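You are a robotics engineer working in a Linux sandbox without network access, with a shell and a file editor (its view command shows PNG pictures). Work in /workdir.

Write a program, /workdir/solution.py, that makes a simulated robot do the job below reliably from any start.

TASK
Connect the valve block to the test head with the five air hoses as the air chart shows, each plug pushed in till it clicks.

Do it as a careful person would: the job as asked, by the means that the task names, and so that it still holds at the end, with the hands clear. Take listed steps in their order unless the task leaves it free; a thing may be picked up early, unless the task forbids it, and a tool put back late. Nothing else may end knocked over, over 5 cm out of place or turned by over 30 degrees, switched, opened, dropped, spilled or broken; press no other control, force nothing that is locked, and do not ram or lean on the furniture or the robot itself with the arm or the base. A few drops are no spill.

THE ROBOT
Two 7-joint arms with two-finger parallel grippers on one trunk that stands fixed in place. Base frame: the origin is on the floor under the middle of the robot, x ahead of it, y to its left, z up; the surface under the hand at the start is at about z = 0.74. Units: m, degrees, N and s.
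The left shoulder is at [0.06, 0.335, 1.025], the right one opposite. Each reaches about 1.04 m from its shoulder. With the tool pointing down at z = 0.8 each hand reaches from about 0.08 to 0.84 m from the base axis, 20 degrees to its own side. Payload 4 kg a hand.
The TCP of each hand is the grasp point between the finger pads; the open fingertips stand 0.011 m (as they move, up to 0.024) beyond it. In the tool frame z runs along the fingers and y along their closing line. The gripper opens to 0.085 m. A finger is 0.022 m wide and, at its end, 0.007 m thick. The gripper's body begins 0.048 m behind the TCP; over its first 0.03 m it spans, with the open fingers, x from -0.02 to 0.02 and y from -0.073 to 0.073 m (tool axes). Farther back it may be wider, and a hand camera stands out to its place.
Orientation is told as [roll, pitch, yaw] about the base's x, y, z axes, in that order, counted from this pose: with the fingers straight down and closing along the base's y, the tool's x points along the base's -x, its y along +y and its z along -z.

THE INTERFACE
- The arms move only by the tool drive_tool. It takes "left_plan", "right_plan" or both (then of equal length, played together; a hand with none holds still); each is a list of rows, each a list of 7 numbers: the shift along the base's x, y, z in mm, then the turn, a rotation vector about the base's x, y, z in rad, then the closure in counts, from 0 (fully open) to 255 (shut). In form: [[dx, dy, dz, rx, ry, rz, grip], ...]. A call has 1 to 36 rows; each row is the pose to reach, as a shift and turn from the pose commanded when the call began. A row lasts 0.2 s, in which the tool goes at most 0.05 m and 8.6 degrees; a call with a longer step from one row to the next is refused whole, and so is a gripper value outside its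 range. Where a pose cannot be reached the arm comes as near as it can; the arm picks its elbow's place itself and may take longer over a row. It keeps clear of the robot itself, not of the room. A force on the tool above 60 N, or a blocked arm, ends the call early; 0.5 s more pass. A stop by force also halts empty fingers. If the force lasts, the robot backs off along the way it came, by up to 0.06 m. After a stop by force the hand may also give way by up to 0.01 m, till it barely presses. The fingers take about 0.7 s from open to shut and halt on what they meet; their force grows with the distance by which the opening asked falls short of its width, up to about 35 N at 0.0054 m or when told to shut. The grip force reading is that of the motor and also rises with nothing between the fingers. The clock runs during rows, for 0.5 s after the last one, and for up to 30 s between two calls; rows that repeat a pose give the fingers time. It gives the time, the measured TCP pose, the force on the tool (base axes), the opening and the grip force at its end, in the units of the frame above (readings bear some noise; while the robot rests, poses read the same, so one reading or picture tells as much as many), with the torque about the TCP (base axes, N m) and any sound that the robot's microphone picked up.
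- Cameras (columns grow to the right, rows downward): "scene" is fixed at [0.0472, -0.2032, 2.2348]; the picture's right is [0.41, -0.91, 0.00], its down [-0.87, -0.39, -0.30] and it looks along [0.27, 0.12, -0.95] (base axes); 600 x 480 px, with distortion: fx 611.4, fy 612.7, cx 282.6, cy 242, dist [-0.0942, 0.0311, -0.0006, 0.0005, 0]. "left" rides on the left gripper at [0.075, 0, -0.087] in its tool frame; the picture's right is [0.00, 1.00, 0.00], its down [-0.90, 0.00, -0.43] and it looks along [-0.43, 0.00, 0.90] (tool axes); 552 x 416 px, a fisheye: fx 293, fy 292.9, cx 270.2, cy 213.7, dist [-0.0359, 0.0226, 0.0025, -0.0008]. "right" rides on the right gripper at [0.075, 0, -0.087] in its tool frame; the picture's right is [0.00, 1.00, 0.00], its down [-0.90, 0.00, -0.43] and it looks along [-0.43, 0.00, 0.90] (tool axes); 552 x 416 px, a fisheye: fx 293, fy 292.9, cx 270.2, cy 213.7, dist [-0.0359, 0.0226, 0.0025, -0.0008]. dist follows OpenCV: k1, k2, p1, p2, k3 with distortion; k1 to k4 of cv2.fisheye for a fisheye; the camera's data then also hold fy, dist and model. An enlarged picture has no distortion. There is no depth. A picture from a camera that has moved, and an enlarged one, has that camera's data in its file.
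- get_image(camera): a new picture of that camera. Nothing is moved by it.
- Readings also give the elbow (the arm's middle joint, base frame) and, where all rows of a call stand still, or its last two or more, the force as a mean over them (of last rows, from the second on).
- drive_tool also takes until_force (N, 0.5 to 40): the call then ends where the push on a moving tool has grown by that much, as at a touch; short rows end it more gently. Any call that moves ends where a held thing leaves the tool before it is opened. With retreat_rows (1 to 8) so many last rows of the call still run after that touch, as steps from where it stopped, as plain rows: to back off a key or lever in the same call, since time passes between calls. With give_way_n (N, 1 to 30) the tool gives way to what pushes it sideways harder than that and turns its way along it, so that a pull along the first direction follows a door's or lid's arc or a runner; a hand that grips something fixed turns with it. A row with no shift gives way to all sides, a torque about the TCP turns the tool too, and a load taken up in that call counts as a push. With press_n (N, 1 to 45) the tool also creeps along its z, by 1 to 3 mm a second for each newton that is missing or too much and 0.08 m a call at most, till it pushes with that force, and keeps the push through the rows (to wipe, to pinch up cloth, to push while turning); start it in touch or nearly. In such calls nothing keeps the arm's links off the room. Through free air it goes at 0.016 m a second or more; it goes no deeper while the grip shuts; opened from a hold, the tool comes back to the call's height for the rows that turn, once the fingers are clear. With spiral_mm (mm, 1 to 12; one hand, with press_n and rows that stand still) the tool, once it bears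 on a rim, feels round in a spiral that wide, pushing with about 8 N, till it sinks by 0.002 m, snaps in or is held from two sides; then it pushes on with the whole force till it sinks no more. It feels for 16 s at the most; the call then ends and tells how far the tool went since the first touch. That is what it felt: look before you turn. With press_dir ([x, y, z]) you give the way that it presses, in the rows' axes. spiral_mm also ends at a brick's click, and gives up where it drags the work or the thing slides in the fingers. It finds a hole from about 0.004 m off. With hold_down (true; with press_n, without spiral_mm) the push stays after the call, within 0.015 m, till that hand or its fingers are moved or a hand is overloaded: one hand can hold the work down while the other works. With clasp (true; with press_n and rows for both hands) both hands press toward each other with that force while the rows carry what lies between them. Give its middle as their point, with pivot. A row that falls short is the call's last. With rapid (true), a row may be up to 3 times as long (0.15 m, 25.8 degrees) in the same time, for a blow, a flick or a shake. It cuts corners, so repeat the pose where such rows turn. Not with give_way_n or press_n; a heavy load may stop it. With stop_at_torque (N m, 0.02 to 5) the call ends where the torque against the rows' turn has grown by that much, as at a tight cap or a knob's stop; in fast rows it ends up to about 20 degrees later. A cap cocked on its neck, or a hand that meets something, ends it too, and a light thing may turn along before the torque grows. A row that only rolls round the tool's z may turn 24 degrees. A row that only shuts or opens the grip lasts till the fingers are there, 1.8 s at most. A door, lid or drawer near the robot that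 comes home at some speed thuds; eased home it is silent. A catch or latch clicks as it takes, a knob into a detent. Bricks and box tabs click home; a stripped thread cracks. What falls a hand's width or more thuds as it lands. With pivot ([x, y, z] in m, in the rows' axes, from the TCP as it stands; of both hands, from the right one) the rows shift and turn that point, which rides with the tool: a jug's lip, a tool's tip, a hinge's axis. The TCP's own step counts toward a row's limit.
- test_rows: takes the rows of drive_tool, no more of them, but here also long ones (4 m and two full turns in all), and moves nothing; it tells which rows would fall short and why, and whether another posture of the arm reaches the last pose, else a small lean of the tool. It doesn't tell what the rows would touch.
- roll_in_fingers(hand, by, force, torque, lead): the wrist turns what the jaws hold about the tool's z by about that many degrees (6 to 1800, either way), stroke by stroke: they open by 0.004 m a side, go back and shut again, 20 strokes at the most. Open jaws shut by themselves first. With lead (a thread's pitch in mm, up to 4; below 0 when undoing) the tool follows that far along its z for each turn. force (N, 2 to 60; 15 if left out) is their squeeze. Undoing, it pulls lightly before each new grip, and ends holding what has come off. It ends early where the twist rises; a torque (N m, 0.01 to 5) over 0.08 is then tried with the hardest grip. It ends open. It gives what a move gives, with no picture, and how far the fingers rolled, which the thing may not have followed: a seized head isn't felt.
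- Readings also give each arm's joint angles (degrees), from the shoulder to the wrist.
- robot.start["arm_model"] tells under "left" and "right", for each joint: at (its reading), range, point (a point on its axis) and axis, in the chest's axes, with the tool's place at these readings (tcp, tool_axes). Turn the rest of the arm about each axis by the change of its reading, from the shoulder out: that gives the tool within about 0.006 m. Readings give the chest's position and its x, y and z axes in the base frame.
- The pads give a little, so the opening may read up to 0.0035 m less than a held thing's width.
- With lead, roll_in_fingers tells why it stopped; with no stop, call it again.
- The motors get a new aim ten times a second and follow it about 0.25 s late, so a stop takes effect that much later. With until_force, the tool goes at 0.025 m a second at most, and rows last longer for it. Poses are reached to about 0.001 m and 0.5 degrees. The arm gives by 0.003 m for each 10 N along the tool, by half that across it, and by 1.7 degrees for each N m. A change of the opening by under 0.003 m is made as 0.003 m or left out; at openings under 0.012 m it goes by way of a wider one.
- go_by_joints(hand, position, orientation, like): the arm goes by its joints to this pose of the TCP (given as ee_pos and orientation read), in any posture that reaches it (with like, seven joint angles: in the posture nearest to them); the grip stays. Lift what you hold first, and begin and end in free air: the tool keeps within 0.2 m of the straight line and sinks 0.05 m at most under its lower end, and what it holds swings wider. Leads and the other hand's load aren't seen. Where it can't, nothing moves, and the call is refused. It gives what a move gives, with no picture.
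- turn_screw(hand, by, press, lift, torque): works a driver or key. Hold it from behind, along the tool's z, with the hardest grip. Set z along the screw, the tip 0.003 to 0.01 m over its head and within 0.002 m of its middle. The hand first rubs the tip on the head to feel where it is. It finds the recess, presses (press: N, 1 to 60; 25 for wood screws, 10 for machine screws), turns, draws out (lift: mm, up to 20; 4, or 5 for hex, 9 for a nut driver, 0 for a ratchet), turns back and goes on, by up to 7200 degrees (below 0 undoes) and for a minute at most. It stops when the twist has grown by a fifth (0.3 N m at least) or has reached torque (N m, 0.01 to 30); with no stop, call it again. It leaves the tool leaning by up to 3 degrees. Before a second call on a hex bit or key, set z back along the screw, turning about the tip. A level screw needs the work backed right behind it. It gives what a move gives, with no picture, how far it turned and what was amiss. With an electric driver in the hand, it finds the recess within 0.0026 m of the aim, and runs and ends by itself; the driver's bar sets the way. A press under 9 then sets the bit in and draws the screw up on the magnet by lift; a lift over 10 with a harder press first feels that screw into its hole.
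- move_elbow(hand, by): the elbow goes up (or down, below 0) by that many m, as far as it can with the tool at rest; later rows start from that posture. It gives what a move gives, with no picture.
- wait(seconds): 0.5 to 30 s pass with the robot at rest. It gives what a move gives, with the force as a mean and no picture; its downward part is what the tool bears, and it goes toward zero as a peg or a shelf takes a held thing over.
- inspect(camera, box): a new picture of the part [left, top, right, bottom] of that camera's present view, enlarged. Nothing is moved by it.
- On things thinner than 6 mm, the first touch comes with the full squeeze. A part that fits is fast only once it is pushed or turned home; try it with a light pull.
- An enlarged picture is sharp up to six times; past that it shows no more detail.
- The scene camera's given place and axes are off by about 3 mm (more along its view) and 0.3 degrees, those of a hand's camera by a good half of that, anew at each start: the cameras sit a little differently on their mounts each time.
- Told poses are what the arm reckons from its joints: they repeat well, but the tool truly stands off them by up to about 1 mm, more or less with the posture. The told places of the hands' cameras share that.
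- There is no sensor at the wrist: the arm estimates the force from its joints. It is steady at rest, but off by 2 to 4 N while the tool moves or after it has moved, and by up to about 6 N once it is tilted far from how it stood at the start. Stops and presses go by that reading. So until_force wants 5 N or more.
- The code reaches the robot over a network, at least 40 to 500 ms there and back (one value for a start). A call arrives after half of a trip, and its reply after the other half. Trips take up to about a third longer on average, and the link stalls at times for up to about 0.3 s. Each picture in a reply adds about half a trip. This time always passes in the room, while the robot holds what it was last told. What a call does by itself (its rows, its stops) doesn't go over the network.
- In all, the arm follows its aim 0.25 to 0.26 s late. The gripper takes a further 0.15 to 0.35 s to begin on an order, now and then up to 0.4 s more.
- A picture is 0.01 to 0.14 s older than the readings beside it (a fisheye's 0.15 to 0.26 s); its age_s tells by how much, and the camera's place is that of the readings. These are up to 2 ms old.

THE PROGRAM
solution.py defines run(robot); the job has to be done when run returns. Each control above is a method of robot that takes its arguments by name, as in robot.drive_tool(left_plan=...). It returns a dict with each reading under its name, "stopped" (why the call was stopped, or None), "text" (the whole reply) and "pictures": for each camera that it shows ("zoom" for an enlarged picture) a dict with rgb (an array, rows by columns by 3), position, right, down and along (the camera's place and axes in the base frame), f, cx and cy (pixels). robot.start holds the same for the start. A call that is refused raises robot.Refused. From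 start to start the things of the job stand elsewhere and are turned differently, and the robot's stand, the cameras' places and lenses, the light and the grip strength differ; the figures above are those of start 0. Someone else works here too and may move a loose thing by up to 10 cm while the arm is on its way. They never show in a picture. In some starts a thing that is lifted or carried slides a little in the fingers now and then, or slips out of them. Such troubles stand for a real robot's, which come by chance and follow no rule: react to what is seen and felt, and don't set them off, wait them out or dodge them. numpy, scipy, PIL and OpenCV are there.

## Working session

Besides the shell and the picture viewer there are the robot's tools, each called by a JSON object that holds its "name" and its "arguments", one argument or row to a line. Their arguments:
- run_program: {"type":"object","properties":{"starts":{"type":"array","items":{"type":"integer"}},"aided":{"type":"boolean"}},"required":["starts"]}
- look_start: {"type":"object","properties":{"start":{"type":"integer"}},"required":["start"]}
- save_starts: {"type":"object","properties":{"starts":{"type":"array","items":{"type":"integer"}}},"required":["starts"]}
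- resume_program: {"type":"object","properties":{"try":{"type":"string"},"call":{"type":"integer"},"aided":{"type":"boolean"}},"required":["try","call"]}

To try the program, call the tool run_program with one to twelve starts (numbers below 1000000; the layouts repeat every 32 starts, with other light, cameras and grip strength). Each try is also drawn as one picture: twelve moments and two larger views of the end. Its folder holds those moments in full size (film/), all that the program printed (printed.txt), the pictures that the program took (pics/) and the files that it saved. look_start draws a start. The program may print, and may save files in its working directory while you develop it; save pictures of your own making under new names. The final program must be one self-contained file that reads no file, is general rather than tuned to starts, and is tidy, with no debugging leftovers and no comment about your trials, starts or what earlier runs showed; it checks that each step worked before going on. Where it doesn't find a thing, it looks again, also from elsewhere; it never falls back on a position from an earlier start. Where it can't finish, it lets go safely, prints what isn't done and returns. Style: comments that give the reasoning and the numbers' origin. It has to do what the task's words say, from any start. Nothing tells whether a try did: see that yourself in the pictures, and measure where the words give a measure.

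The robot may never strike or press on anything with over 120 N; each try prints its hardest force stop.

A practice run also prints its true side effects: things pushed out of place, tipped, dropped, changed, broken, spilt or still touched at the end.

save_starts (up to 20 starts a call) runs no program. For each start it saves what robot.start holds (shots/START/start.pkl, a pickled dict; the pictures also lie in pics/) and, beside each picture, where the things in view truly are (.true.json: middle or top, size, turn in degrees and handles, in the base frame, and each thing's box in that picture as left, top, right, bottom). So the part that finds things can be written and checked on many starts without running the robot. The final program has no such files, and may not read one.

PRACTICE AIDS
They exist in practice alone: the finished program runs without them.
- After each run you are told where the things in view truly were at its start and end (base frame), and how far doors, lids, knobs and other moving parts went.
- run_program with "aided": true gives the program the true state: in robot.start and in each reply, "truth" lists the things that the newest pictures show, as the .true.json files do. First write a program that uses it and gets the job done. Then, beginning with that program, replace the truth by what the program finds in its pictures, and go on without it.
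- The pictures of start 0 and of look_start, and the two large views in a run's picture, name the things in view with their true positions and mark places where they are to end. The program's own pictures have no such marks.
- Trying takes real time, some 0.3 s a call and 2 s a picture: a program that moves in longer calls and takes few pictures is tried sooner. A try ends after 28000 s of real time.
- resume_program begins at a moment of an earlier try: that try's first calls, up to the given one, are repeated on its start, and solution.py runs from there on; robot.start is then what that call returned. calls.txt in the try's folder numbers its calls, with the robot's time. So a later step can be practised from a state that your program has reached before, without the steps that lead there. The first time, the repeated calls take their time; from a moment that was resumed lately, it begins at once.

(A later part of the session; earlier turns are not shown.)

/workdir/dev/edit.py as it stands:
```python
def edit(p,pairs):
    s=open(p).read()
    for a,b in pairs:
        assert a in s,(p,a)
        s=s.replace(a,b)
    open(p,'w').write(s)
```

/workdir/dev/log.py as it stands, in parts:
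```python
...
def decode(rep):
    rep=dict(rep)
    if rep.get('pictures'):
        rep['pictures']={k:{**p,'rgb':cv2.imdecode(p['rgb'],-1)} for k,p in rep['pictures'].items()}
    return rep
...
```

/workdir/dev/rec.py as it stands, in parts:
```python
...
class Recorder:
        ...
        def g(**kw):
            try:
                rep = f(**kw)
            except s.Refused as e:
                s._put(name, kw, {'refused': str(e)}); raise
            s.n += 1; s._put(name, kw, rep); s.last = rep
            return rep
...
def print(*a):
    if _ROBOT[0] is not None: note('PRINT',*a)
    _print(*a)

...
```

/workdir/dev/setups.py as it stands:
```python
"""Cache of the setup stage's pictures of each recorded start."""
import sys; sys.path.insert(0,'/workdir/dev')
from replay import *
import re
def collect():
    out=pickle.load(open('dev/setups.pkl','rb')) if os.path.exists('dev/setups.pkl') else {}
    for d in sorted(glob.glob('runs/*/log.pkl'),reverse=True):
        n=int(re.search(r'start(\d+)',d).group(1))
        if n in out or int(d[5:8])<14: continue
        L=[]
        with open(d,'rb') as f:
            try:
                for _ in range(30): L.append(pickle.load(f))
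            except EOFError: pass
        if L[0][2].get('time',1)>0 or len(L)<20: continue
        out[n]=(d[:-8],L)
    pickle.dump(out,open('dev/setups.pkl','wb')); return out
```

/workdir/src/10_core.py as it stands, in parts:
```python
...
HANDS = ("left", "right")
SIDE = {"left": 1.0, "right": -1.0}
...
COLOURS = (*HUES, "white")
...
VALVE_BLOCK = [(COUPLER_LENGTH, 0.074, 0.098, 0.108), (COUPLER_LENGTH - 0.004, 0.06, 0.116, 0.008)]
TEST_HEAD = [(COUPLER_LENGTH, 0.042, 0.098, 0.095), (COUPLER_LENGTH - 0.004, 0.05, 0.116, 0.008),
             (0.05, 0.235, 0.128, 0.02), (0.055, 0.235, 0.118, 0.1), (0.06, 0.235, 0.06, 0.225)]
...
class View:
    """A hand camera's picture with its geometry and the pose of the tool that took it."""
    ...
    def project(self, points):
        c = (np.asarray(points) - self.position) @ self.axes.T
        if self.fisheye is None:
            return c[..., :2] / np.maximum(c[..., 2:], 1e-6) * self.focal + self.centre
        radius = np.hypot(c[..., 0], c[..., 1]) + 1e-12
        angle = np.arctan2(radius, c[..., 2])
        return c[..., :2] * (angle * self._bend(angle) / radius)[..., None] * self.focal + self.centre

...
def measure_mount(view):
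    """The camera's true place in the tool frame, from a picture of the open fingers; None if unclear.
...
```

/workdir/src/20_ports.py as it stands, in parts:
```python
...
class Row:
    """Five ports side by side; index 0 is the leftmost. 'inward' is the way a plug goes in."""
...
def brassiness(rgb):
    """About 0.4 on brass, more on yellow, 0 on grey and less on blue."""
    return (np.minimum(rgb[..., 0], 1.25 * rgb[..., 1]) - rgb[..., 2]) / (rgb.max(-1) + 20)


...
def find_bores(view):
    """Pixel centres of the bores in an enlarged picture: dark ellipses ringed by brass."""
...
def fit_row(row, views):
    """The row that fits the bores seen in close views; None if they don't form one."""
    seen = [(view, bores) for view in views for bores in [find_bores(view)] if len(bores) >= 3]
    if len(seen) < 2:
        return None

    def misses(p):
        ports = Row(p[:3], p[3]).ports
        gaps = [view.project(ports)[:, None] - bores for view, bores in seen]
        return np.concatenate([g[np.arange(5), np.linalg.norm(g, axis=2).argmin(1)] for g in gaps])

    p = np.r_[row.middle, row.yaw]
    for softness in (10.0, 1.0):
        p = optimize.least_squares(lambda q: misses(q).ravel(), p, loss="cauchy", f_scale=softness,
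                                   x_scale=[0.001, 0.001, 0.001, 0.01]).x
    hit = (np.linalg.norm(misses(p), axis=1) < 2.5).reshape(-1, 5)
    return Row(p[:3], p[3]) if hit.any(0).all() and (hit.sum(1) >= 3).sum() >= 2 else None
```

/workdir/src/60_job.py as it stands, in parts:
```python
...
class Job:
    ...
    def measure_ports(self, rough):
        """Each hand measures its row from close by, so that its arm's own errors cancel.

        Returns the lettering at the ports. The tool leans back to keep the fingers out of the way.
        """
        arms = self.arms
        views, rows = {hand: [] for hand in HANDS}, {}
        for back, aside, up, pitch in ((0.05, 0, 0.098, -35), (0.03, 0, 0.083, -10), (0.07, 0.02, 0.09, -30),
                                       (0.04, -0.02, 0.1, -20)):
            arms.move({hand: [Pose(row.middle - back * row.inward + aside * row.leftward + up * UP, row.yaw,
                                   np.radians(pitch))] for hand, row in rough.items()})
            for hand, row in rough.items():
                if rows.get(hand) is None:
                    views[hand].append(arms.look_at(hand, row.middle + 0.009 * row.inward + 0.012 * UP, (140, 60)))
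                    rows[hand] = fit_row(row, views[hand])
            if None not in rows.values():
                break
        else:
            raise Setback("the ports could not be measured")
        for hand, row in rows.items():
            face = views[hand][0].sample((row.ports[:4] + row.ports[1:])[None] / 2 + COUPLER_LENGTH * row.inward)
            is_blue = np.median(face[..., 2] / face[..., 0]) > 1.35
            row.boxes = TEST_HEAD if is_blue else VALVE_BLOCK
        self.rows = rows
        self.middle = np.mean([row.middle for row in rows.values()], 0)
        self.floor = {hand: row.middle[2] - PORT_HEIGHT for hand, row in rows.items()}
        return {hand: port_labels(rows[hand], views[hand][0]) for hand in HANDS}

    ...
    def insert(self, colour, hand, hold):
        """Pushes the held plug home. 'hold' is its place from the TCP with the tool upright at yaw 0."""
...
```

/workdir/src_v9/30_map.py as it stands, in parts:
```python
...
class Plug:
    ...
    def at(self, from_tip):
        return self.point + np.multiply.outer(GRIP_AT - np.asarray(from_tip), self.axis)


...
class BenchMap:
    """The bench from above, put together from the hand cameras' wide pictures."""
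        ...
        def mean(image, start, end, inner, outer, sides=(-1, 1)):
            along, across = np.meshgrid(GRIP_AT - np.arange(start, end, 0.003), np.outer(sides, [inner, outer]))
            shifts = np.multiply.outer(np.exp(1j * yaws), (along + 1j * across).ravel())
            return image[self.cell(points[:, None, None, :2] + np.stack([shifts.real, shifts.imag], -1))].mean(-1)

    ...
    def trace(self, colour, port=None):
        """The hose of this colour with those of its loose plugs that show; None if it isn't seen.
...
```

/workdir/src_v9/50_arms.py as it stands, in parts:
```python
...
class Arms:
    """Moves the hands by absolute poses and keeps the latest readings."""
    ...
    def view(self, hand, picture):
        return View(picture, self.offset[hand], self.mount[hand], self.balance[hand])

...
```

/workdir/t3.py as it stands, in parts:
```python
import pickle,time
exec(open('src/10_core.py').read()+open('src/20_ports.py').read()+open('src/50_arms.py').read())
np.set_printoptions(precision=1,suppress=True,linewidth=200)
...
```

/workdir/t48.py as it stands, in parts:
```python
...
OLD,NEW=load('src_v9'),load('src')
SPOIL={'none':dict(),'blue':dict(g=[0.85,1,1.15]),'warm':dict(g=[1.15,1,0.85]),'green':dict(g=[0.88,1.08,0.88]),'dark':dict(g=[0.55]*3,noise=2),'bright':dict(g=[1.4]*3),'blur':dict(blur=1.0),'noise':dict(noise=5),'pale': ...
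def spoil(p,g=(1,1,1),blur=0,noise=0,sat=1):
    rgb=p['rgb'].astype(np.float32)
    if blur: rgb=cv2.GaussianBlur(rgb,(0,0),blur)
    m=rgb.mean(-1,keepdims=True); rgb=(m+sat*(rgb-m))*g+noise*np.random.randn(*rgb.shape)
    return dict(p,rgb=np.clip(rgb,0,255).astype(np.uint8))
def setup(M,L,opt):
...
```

```bash
cd /workdir && python - <<'EOF'
import sys; sys.path.insert(0,'dev')
from edit import edit
edit('src/60_job.py',[('''            is_blue = np.median(face[..., 2] / face[..., 0]) > 1.35
''','''            is_blue = np.median(face[..., 2] / face[..., 0]) > 1.22     # the test head reads 1.5, aluminium 0.95
''')])
EOF
(OMP_NUM_THREADS=1 python t48.py 4 blue warm green dark > view/s1.txt 2>&1 &) ; OMP_NUM_THREADS=1 python t48.py 4 bright blur noise pale; sleep 5; cat view/s1.txt
cat > t44.py <<'EOF'
import sys; sys.path.insert(0,'dev')
from setups import *
S=collect(); ims=[]
for a in sys.argv[1:]:
    n,h=a.split(':'); d,L=S[int(n)]; st=decode(L[0][2]); t=np.median(st['pictures'][h]['rgb'][60:200,150:400],(0,1))
    for name,kw,r,_ in [l for l in L if l[0]=='inspect' and l[1]['camera']==h and l[1]['box'][2]-l[1]['box'][0]==280][:2]:
        v=View(list(decode(r)['pictures'].values())[0],balance=t/t.mean())
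        b=find_bores(v); br=brassiness(cv2.GaussianBlur(v.rgb,(0,0),0.8))
        im=np.clip(v.rgb[...,::-1],0,255).astype(np.uint8).copy()
        for p in b: cv2.circle(im,tuple(np.rint(p).astype(int).tolist()),2,(0,0,255),-1)
        ims.append(np.hstack([im,cv2.cvtColor(np.clip(br*500,0,255).astype(np.uint8),cv2.COLOR_GRAY2BGR)])[200:320])
cv2.imwrite('view/m.png',cv2.resize(np.vstack(ims),None,fx=1.5,fy=1.5))
EOF
python t44.py 34:left 160:right
```

```text
bright new fails {} nomount 0 rough min 0.33 blue [array([0.89, 0.95, 0.98]), array([1.45, 1.52, 1.6 ])]
blur new fails {} nomount 1 rough min 0.33 blue [array([0.91, 0.95, 0.99]), array([1.47, 1.52, 1.62])]
noise new fails {} nomount 0 rough min 0.34 blue [array([0.9 , 0.94, 1.01]), array([1.42, 1.51, 1.69])]
pale new fails {79: 'chart none'} nomount 0 rough min 0.28 blue [array([0.92, 0.97, 0.98]), array([1.32, 1.36, 1.44])]
blue new fails {} nomount 0 rough min 0.35 blue [array([0.89, 0.95, 0.98]), array([1.46, 1.52, 1.6 ])]
warm new fails {} nomount 0 rough min 0.34 blue [array([0.89, 0.95, 0.98]), array([1.46, 1.51, 1.63])]
green new fails {} nomount 0 rough min 0.35 blue [array([0.9 , 0.95, 0.98]), array([1.46, 1.52, 1.62])]
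dark new fails {} nomount 0 rough min 0.31 blue [array([0.91, 0.95, 0.99]), array([1.45, 1.55, 1.66])]
```

View /workdir/view/m.png

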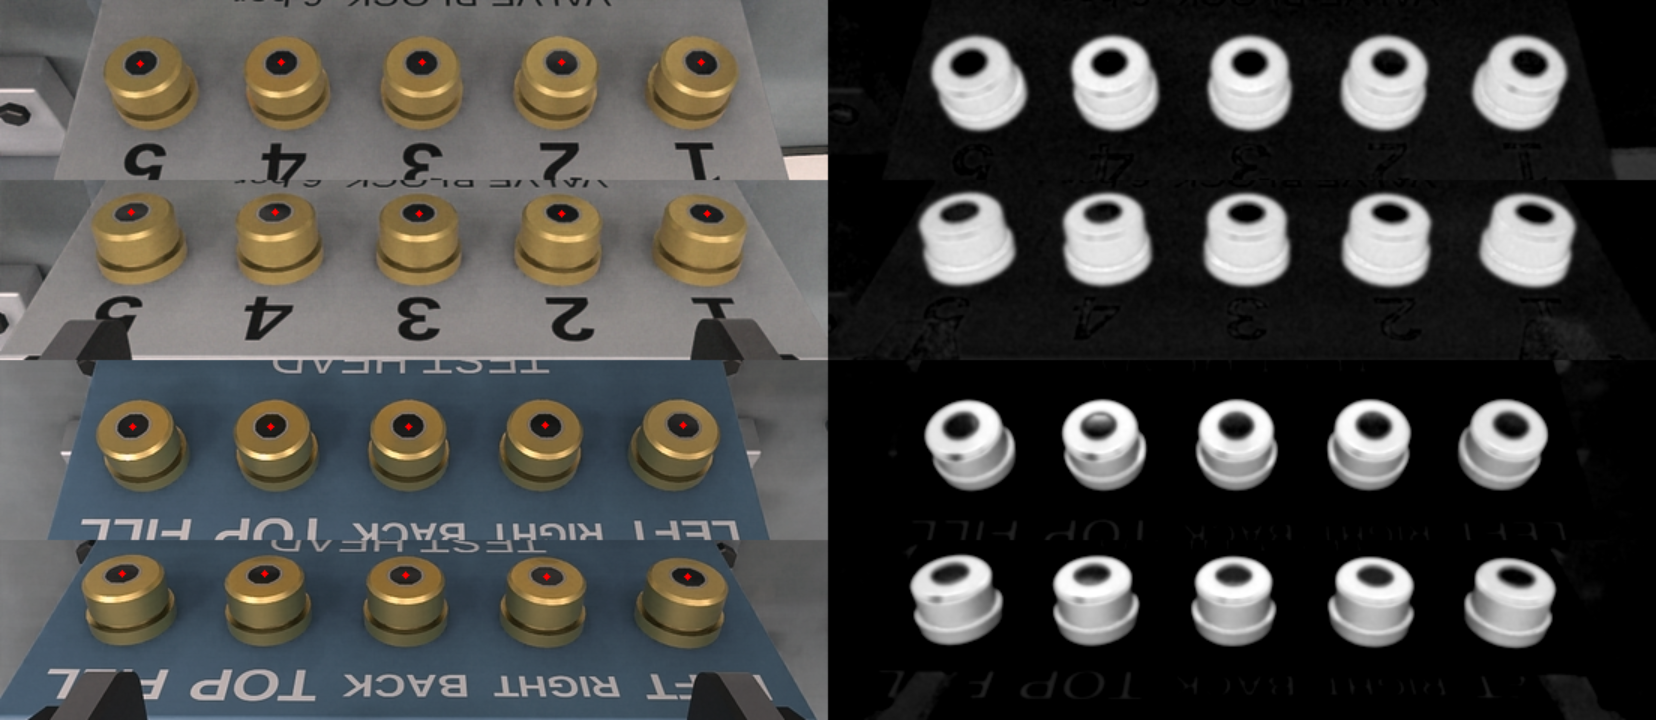

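```bash
cd /workdir && cat > t49.py <<'EOF'
import sys; sys.path.insert(0,'dev')
import t48
from t48 import *
M=NEW
def fit_row(row, views):
    seen = [(view, bores) for view in views for bores in [M.find_bores(view)] if len(bores) >= 3]
    def misses(p):
        ports = Row(p[:3], p[3]).ports
        gaps = [view.project(ports)[:, None] - bores for view, bores in seen]
        return np.concatenate([g[np.arange(5), np.linalg.norm(g, axis=2).argmin(1)] for g in gaps])
    p = np.r_[row.middle, row.yaw]; print(' rough',p, np.linalg.norm(misses(p),axis=1).round(1))
    for softness in (10.0, 1.0):
        p = optimize.least_squares(lambda q: misses(q).ravel(), p, loss="cauchy", f_scale=softness, x_scale=[0.001, 0.001, 0.001, 0.01]).x
        print(' ',p,misses(p).T.round(1).tolist())
    return Row(p[:3],p[3])
M.fit_row=fit_row
for n in (34,160):
    r=setup(M,S[n][1],{}); print(n,S[n][0],{k:v for k,v in r.items() if k[0]=='mount'})
EOF
python t49.py
```

```text
 rough [0.632 0.03  0.792 0.   ] [4.4 3.7 3.1 2.8 2.7 7.5 7.4 7.2 7.4 7.1]
  [ 0.629  0.031  0.793 -0.   ] [[0.6, 0.2, -0.3, -0.6, -1.2, 1.1, 0.9, 0.2, -0.2, -0.7], [-1.3, -1.3, -1.3, -1.2, -1.3, 1.1, 1.3, 1.2, 1.5, 1.2]]
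  [0.63  0.031 0.792 0.001] [[0.0, -0.1, -0.3, -0.3, -0.5, 0.5, 0.7, 0.2, 0.1, -0.2], [-0.5, -0.5, -0.4, -0.3, -0.3, 2.3, 2.6, 2.5, 2.8, 2.6]]
 rough [ 0.629 -0.231  0.792 -0.044] [6.8 4.2 3.6 4.9 8.  7.  3.7 2.9 5.5 8.9]
  [ 0.63  -0.23   0.792  0.001] [[0.1, -0.2, -0.3, -0.1, -0.1, 0.0, 0.1, 0.2, 0.1, 0.2], [0.5, 0.4, -1.2, 0.1, 0.3, 0.0, -0.2, -0.0, -0.1, 0.2]]
  [ 0.63  -0.23   0.792  0.   ] [[0.1, -0.3, -0.3, -0.1, -0.0, -0.0, 0.0, 0.2, 0.1, 0.2], [0.4, 0.3, -1.3, 0.0, 0.2, -0.0, -0.3, -0.1, -0.1, 0.1]]
34 runs/028_start34 {('mount', 'left'): array([ 0.073,  0.002, -0.084]), ('mount', 'right'): array([ 0.075, -0.   , -0.086])}
 rough [0.53  0.081 0.792 0.   ] [2.8 2.9 3.1 3.4 3.7 3.1 3.4 3.4 3.9 3.8]
  [ 0.529  0.08   0.792 -0.001] [[-0.5, -0.5, -0.3, -0.2, 0.0, 0.3, 0.3, 0.2, 0.4, 0.2], [0.4, 0.3, 0.2, 0.1, -0.0, -0.4, -0.1, -0.3, 0.1, -0.1]]
  [ 0.529  0.08   0.792 -0.001] [[-0.5, -0.5, -0.3, -0.2, 0.0, 0.3, 0.2, 0.2, 0.4, 0.2], [0.4, 0.2, 0.2, 0.1, -0.0, -0.4, -0.1, -0.3, 0.1, -0.1]]
 rough [ 0.533 -0.177  0.792  0.   ] [4.5 4.6 5.1 5.9 6.7 7.3 7.8 8.3 8.8 9.6]
  [ 0.53  -0.179  0.793 -0.003] [[1.0, 0.1, -0.6, -1.0, -1.6, 1.5, 0.9, 0.4, -0.2, -0.4], [-1.5, -1.5, -1.7, -1.6, -1.3, 1.6, 1.6, 1.6, 1.6, 1.5]]
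  [ 0.532 -0.179  0.793 -0.003] [[0.1, -0.4, -0.6, -0.6, -0.8, 0.7, 0.5, 0.3, 0.2, 0.3], [-0.2, -0.2, -0.5, -0.4, -0.1, 3.5, 3.5, 3.4, 3.4, 3.3]]
160 runs/053_start160 {('mount', 'left'): array([ 0.073, -0.001, -0.085]), ('mount', 'right'): array([ 0.074, -0.   , -0.087])}
```

```bash
cd /workdir && python - <<'EOF'
import sys; sys.path.insert(0,'dev')
from edit import edit
edit('src/20_ports.py',[('''    hit = (np.linalg.norm(misses(p), axis=1) < 2.5).reshape(-1, 5)
''','''    # Views agree to about 2 pixels (0.6 mm); the more of them are needed, the less is asked.
    hit = (np.linalg.norm(misses(p), axis=1) < 1.25 * len(views)).reshape(-1, 5)
''')])
EOF
./build.sh; cat dev/rec.py | head -70
cat > t50.py <<'EOF'
# first survey with spoiled pictures
import sys; sys.path.insert(0,'dev')
from t48 import *
M=NEW
def survey(L,opt):
    st=decode(L[0][2]); R=types.SimpleNamespace(start=st); A=M.Arms(R)
    for h in HANDS:
        t=np.median(spoil(st['pictures'][h],**opt)['rgb'][60:200,150:400],(0,1)); A.balance[h]=t/t.mean()
    for h in HANDS:
        m=M.measure_mount(A.view(h,st['pictures'][h]))
        if m is not None: A.mount[h]=m
    j=next(i for i,l in enumerate(L) if l[0]=='inspect' and l[1]['box'][2]-l[1]['box'][0]!=280 and L[i-1][0]=='get_image')
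    k=next(i for i in range(j,len(L)) if L[i][0]=='get_image' and L[i+1][0]=='get_image')
    V=[A.view(L[i][1]['camera'],spoil(list(decode(L[i][2])['pictures'].values())[0],**opt)) for i in (k,k+1)]
    tcp=np.mean([v.tcp for v in V],0); mid=np.array([round((tcp[0]+0.15-0.53)/0.05)*0.05+0.53,round(tcp[1]/0.05)*0.05,0.792])
    rows={h:M.Row(mid+[0,SIDE[h]*0.13,0],0) for h in HANDS}; rows['left'].boxes=VALVE_BLOCK; rows['right'].boxes=TEST_HEAD
    B=M.BenchMap(V,rows,0.74,set(),[]); T=[t for t in L[k][2]['truth']+L[k+1][2]['truth'] if t['name'].endswith('plug')]
    bad=[]
    for c in COLOURS:
        h=B.trace(c)
        if h is None: bad.append(c+' unseen'); continue
        for p in h.plugs:
            if p is None: bad.append(c+' None'); continue
            e=min(np.linalg.norm((p.at(0.023)-t['centre'])[:2]) for t in T if t['name'].startswith(c))
            if e>0.011: bad.append('%s off %.0f'%(c,e*1000))
    return bad
for name in sys.argv[2:]:
    out={}
    keys=[n for n in sorted(S) if n!=236 and 'truth' in S[n][1][0][2]][::int(sys.argv[1])]
    for n in keys:
        try: b=survey(S[n][1],SPOIL[name])
        except (StopIteration,IndexError): continue
        if b: out[n]=b
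    print(name,len(keys),out,flush=True)
EOF
(OMP_NUM_THREADS=1 python t50.py 3 none blue warm green dark > view/s1.txt 2>&1 &) ; time OMP_NUM_THREADS=1 python t50.py 3 bright blur noise pale; sleep 45; cat view/s1.txt
```

```text
# ---------------- development only ----------------
import pickle as _pk, time as _time, traceback as _tb
class Recorder:
    def __init__(s, robot):
        s._r = robot; s.start = robot.start; s.Refused = robot.Refused; s.tag = ''
        s._f = open('log.pkl', 'wb'); s._put('start', {}, robot.start); s.n = 0
    def _put(s, name, kw, rep):
        rep = dict(rep)
        if rep.get('pictures'):
            rep['pictures'] = {k: {**p, 'rgb': cv2.imencode('.png', np.ascontiguousarray(p['rgb']))[1]} for k, p in rep['pictures'].items()}
        _pk.dump((name, kw, rep, s.tag), s._f); s._f.flush()
    def __getattr__(s, name):
        f = getattr(s._r, name)
        def g(**kw):
            try:
                rep = f(**kw)
            except s.Refused as e:
                s._put(name, kw, {'refused': str(e)}); raise
            s.n += 1; s._put(name, kw, rep); s.last = rep
            return rep
        return g
_run = run
def run(robot):
    np.set_printoptions(precision=4, suppress=True, linewidth=200)
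    t = _time.process_time()
    _run(Recorder(robot))
    print('cpu', round(_time.process_time() - t, 1))
_ROBOT=[None]
_Rec=Recorder
class Recorder(_Rec):
    def __init__(s,robot): _Rec.__init__(s,robot); _ROBOT[0]=s
Job.MAX_ROUNDS=40
def note(*a, layout=None, shift=None):
    r=_ROBOT[0]
    txt=' '.join(np.array2string(x,precision=1) if isinstance(x,np.ndarray) else '%.3g'%x if isinstance(x,float) else 'shift %s %s g%.2f at %s yaw %.0f by %s turn %.0f o%.0f lift %.0f cost %.2f'%(x.colour,x.grip.hand,x.gain,x.grip.point[:2].round(3),np.degrees(x.grip.yaw),x.move[:2].round(3),np.degrees(x.turn),1000*x.grip.opening,1000*x.lift,x.grip.cost) if isinstance(x,Shift) else str(x) for x in a)
    with open('notes.txt','a') as f: f.write(f'[{r.n}] {txt}\n')
    if layout is not None:
        M=layout.bench; PAL={'red':(0,0,255),'yellow':(0,220,255),'green':(0,200,0),'blue':(255,120,0),'white':(255,255,255)}
        im=np.zeros(M.seen.shape+(3,),np.float32); im[M.seen]=70; im[M.clutter]=(90,0,90)
        for c in COLOURS: im=im*(1-M.maps[c][...,None])+M.maps[c][...,None]*np.array(PAL[c])
        im=im.astype(np.uint8); im[M.hanging&(im.max(-1)<100)]=(110,110,30)
        px=lambda p:tuple(int(v) for v in M.cell(p)[::-1])
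        for h in layout.hoses.values():
            im[M.cell(h.curve)]=0
            for p in h.plugs:
                if p: cv2.line(im,px(p.at(0.046)),px(p.at(-0.01)),(255,0,255),1)
        if shift:
            cv2.arrowedLine(im,px(shift.grip.point),px(shift.grip.point+shift.move),(255,0,255),2)
        im=im[::-1,::-1][35:290,50:-50].copy(); cv2.putText(im,f'{r.n} {txt}'[:48],(5,20),0,0.6,(255,255,0),1); cv2.imwrite('map_%03d.png'%r.n,im)
        _pk.dump((layout.chains,shift and (shift.colour,flat(shift.grip.point),flat(shift.move),shift.turn,shift.grip.opening,None)),open('chains_%03d.pkl'%r.n,'wb'))
_print=print
def print(*a):
    if _ROBOT[0] is not None: note('PRINT',*a)
    _print(*a)

def true_hold(colour,pose):
    P=[t for t in _ROBOT[0].last.get('truth',[]) if t['name']==colour+' hose plug']
    P=sorted(P,key=lambda t:np.linalg.norm(np.array(t['centre'])-pose.position))[:1]
    return ' '.join('%s tilt %.0f yaw %s'%(np.round(1000*pose.rotation.inv().apply(np.array(t['centre'])-pose.position),1),t.get('tilt',0)-90+np.degrees(pose.angles[1]),t['yaw']) for t in P)
bright 34 {14: ['yellow None', 'yellow None', 'white None', 'white None'], 17: ['blue None'], 34: ['white None'], 49: ['blue None'], 111: ['white None'], 177: ['blue None'], 241: ['blue None']}
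blur 34 {17: ['blue None'], 49: ['blue None'], 177: ['blue None'], 241: ['blue None']}
noise 34 {17: ['blue None'], 49: ['blue None'], 177: ['blue None'], 241: ['blue None']}
pale 34 {14: ['yellow unseen'], 17: ['blue None'], 49: ['blue None'], 80: ['yellow None'], 177: ['blue None'], 241: ['blue None']}
none 34 {17: ['blue None'], 49: ['blue None'], 177: ['blue None'], 241: ['blue None']}
blue 34 {17: ['blue None'], 49: ['blue None'], 177: ['blue None'], 241: ['blue None']}
warm 34 {17: ['blue None'], 49: ['blue None'], 177: ['blue None'], 241: ['blue None']}
green 34 {17: ['blue None'], 49: ['blue None'], 177: ['blue None'], 241: ['blue None']}
real	3m4.295s
user	2m50.285s
sys	0m12.446s
```

{"name": "save_starts", "arguments": {
  "starts": [320,321,322,323,324,325,326,327,328,329,330,331,332,333,334,335,336,337,338,339]
}}

```text
shots/320: start.pkl, pics/000_scene.true.json, pics/000_right.true.json, pics/000_left.true.json
shots/321: start.pkl, pics/000_scene.true.json, pics/000_right.true.json, pics/000_left.true.json
shots/322: start.pkl, pics/000_scene.true.json, pics/000_right.true.json, pics/000_left.true.json
shots/323: start.pkl, pics/000_scene.true.json, pics/000_right.true.json, pics/000_left.true.json
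shots/324: start.pkl, pics/000_scene.true.json, pics/000_right.true.json, pics/000_left.true.json
shots/325: start.pkl, pics/000_scene.true.json, pics/000_right.true.json, pics/000_left.true.json
shots/326: start.pkl, pics/000_scene.true.json, pics/000_right.true.json, pics/000_left.true.json
shots/327: start.pkl, pics/000_scene.true.json, pics/000_right.true.json, pics/000_left.true.json
shots/328: start.pkl, pics/000_scene.true.json, pics/000_right.true.json, pics/000_left.true.json
shots/329: start.pkl, pics/000_scene.true.json, pics/000_right.true.json, pics/000_left.true.json
shots/330: start.pkl, pics/000_scene.true.json, pics/000_right.true.json, pics/000_left.true.json
shots/331: start.pkl, pics/000_scene.true.json, pics/000_right.true.json, pics/000_left.true.json
shots/332: start.pkl, pics/000_scene.true.json, pics/000_right.true.json, pics/000_left.true.json
shots/333: start.pkl, pics/000_scene.true.json, pics/000_right.true.json, pics/000_left.true.json
shots/334: start.pkl, pics/000_scene.true.json, pics/000_right.true.json, pics/000_left.true.json
shots/335: start.pkl, pics/000_scene.true.json, pics/000_right.true.json, pics/000_left.true.json
shots/336: start.pkl, pics/000_scene.true.json, pics/000_right.true.json, pics/000_left.true.json
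shots/337: start.pkl, pics/000_scene.true.json, pics/000_right.true.json, pics/000_left.true.json
shots/338: start.pkl, pics/000_scene.true.json, pics/000_right.true.json, pics/000_left.true.json
shots/339: start.pkl, pics/000_scene.true.json, pics/000_right.true.json, pics/000_left.true.json
```

{"name": "save_starts", "arguments": {
  "starts": [340,341,342,343,344,345,346,347,348,349,350,351,352,353,354,355,356,357,358,359]
}}

```text
shots/340: start.pkl, pics/000_scene.true.json, pics/000_right.true.json, pics/000_left.true.json
shots/341: start.pkl, pics/000_scene.true.json, pics/000_right.true.json, pics/000_left.true.json
shots/342: start.pkl, pics/000_scene.true.json, pics/000_right.true.json, pics/000_left.true.json
shots/343: start.pkl, pics/000_scene.true.json, pics/000_right.true.json, pics/000_left.true.json
shots/344: start.pkl, pics/000_scene.true.json, pics/000_right.true.json, pics/000_left.true.json
shots/345: start.pkl, pics/000_scene.true.json, pics/000_right.true.json, pics/000_left.true.json
shots/346: start.pkl, pics/000_scene.true.json, pics/000_right.true.json, pics/000_left.true.json
shots/347: start.pkl, pics/000_scene.true.json, pics/000_right.true.json, pics/000_left.true.json
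shots/348: start.pkl, pics/000_scene.true.json, pics/000_right.true.json, pics/000_left.true.json
shots/349: start.pkl, pics/000_scene.true.json, pics/000_right.true.json, pics/000_left.true.json
shots/350: start.pkl, pics/000_scene.true.json, pics/000_right.true.json, pics/000_left.true.json
shots/351: start.pkl, pics/000_scene.true.json, pics/000_right.true.json, pics/000_left.true.json
shots/352: start.pkl, pics/000_scene.true.json, pics/000_right.true.json, pics/000_left.true.json
shots/353: start.pkl, pics/000_scene.true.json, pics/000_right.true.json, pics/000_left.true.json
shots/354: start.pkl, pics/000_scene.true.json, pics/000_right.true.json, pics/000_left.true.json
shots/355: start.pkl, pics/000_scene.true.json, pics/000_right.true.json, pics/000_left.true.json
shots/356: start.pkl, pics/000_scene.true.json, pics/000_right.true.json, pics/000_left.true.json
shots/357: start.pkl, pics/000_scene.true.json, pics/000_right.true.json, pics/000_left.true.json
shots/358: start.pkl, pics/000_scene.true.json, pics/000_right.true.json, pics/000_left.true.json
shots/359: start.pkl, pics/000_scene.true.json, pics/000_right.true.json, pics/000_left.true.json
```

{"name": "save_starts", "arguments": {
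  "starts": [360,361,362,363,364,365,366,367,368,369,370,371,372,373,374,375,376,377,378,379]
}}

```text
shots/360: start.pkl, pics/000_scene.true.json, pics/000_right.true.json, pics/000_left.true.json
shots/361: start.pkl, pics/000_scene.true.json, pics/000_right.true.json, pics/000_left.true.json
shots/362: start.pkl, pics/000_scene.true.json, pics/000_right.true.json, pics/000_left.true.json
shots/363: start.pkl, pics/000_scene.true.json, pics/000_right.true.json, pics/000_left.true.json
shots/364: start.pkl, pics/000_scene.true.json, pics/000_right.true.json, pics/000_left.true.json
shots/365: start.pkl, pics/000_scene.true.json, pics/000_right.true.json, pics/000_left.true.json
shots/366: start.pkl, pics/000_scene.true.json, pics/000_right.true.json, pics/000_left.true.json
shots/367: start.pkl, pics/000_scene.true.json, pics/000_right.true.json, pics/000_left.true.json
shots/368: start.pkl, pics/000_scene.true.json, pics/000_right.true.json, pics/000_left.true.json
shots/369: start.pkl, pics/000_scene.true.json, pics/000_right.true.json, pics/000_left.true.json
shots/370: start.pkl, pics/000_scene.true.json, pics/000_right.true.json, pics/000_left.true.json
shots/371: start.pkl, pics/000_scene.true.json, pics/000_right.true.json, pics/000_left.true.json
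shots/372: start.pkl, pics/000_scene.true.json, pics/000_right.true.json, pics/000_left.true.json
shots/373: start.pkl, pics/000_scene.true.json, pics/000_right.true.json, pics/000_left.true.json
shots/374: start.pkl, pics/000_scene.true.json, pics/000_right.true.json, pics/000_left.true.json
shots/375: start.pkl, pics/000_scene.true.json, pics/000_right.true.json, pics/000_left.true.json
shots/376: start.pkl, pics/000_scene.true.json, pics/000_right.true.json, pics/000_left.true.json
shots/377: start.pkl, pics/000_scene.true.json, pics/000_right.true.json, pics/000_left.true.json
shots/378: start.pkl, pics/000_scene.true.json, pics/000_right.true.json, pics/000_left.true.json
shots/379: start.pkl, pics/000_scene.true.json, pics/000_right.true.json, pics/000_left.true.json
```

{"name": "save_starts", "arguments": {
  "starts": [380,381,382,383,384,385,386,387,388,389,390,391,392,393,394,395,396,397,398,399]
}}

```text
shots/380: start.pkl, pics/000_scene.true.json, pics/000_right.true.json, pics/000_left.true.json
shots/381: start.pkl, pics/000_scene.true.json, pics/000_right.true.json, pics/000_left.true.json
shots/382: start.pkl, pics/000_scene.true.json, pics/000_right.true.json, pics/000_left.true.json
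shots/383: start.pkl, pics/000_scene.true.json, pics/000_right.true.json, pics/000_left.true.json
shots/384: start.pkl, pics/000_scene.true.json, pics/000_right.true.json, pics/000_left.true.json
shots/385: start.pkl, pics/000_scene.true.json, pics/000_right.true.json, pics/000_left.true.json
shots/386: start.pkl, pics/000_scene.true.json, pics/000_right.true.json, pics/000_left.true.json
shots/387: start.pkl, pics/000_scene.true.json, pics/000_right.true.json, pics/000_left.true.json
shots/388: start.pkl, pics/000_scene.true.json, pics/000_right.true.json, pics/000_left.true.json
shots/389: start.pkl, pics/000_scene.true.json, pics/000_right.true.json, pics/000_left.true.json
shots/390: start.pkl, pics/000_scene.true.json, pics/000_right.true.json, pics/000_left.true.json
shots/391: start.pkl, pics/000_scene.true.json, pics/000_right.true.json, pics/000_left.true.json
shots/392: start.pkl, pics/000_scene.true.json, pics/000_right.true.json, pics/000_left.true.json
shots/393: start.pkl, pics/000_scene.true.json, pics/000_right.true.json, pics/000_left.true.json
shots/394: start.pkl, pics/000_scene.true.json, pics/000_right.true.json, pics/000_left.true.json
shots/395: start.pkl, pics/000_scene.true.json, pics/000_right.true.json, pics/000_left.true.json
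shots/396: start.pkl, pics/000_scene.true.json, pics/000_right.true.json, pics/000_left.true.json
shots/397: start.pkl, pics/000_scene.true.json, pics/000_right.true.json, pics/000_left.true.json
shots/398: start.pkl, pics/000_scene.true.json, pics/000_right.true.json, pics/000_left.true.json
shots/399: start.pkl, pics/000_scene.true.json, pics/000_right.true.json, pics/000_left.true.json
```

```bash
cd /workdir && python t45.py
```

```text
408 208.0
bright [101.333 125.333 154.883] low 115l 74.67, 333r* 81.67, 6l 88.33, 303l* 92.67, 45r 93.00 | high 307l* 193.67, 351r* 189.00, 375l* 182.00, 327l* 179.67, 106r 176.33
r/g [0.864 0.917 0.977] low 348r* 0.78, 388r* 0.82, 130l 0.83, 236l 0.83, 340r* 0.83 | high 115r 1.03, 389l* 1.03, 366l* 1.02, 61l 1.02, 381r* 1.01
b/g [0.939 1.    1.07 ] low 374l* 0.89, 232r 0.90, 366l* 0.91, 234l 0.91, 240r 0.92 | high 235r 1.10, 361l* 1.10, 385l* 1.10, 303l* 1.10, 385r* 1.09
noise [0.481 0.778 1.357] low 129l 0.37, 42r 0.41, 300l* 0.41, 301r* 0.41, 360l* 0.41 | high 83r 1.48, 377l* 1.48, 363r* 1.44, 307l* 1.44, 41l 1.44
sharp [1.811 2.197 2.679] low 129l 1.64, 171l 1.65, 382l* 1.68, 107l 1.69, 3l 1.69 | high 15r 2.96, 339r* 2.85, 45r 2.83, 313l* 2.83, 238l 2.83
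b/r [0.972 1.088 1.238] low 374l* 0.88, 366l* 0.89, 389l* 0.89, 240r 0.91, 309r* 0.91 | high 348r* 1.40, 340r* 1.31, 236l 1.31, 388r* 1.30, 130l 1.30
rb/gg [0.868 0.917 0.961] low 232r 0.82, 367r* 0.85, 398l* 0.85, 13l 0.85, 348r* 0.86 | high 49r 0.99, 103r 0.99, 61l 0.98, 341r* 0.98, 231l 0.98
relnoise [0.358 0.612 1.111] low 301r* 0.26, 300l* 0.29, 129l 0.29, 384r* 0.29, 103l 0.30 | high 6l 1.59, 333l* 1.41, 135l 1.34, 114l 1.26, 363r* 1.26
```

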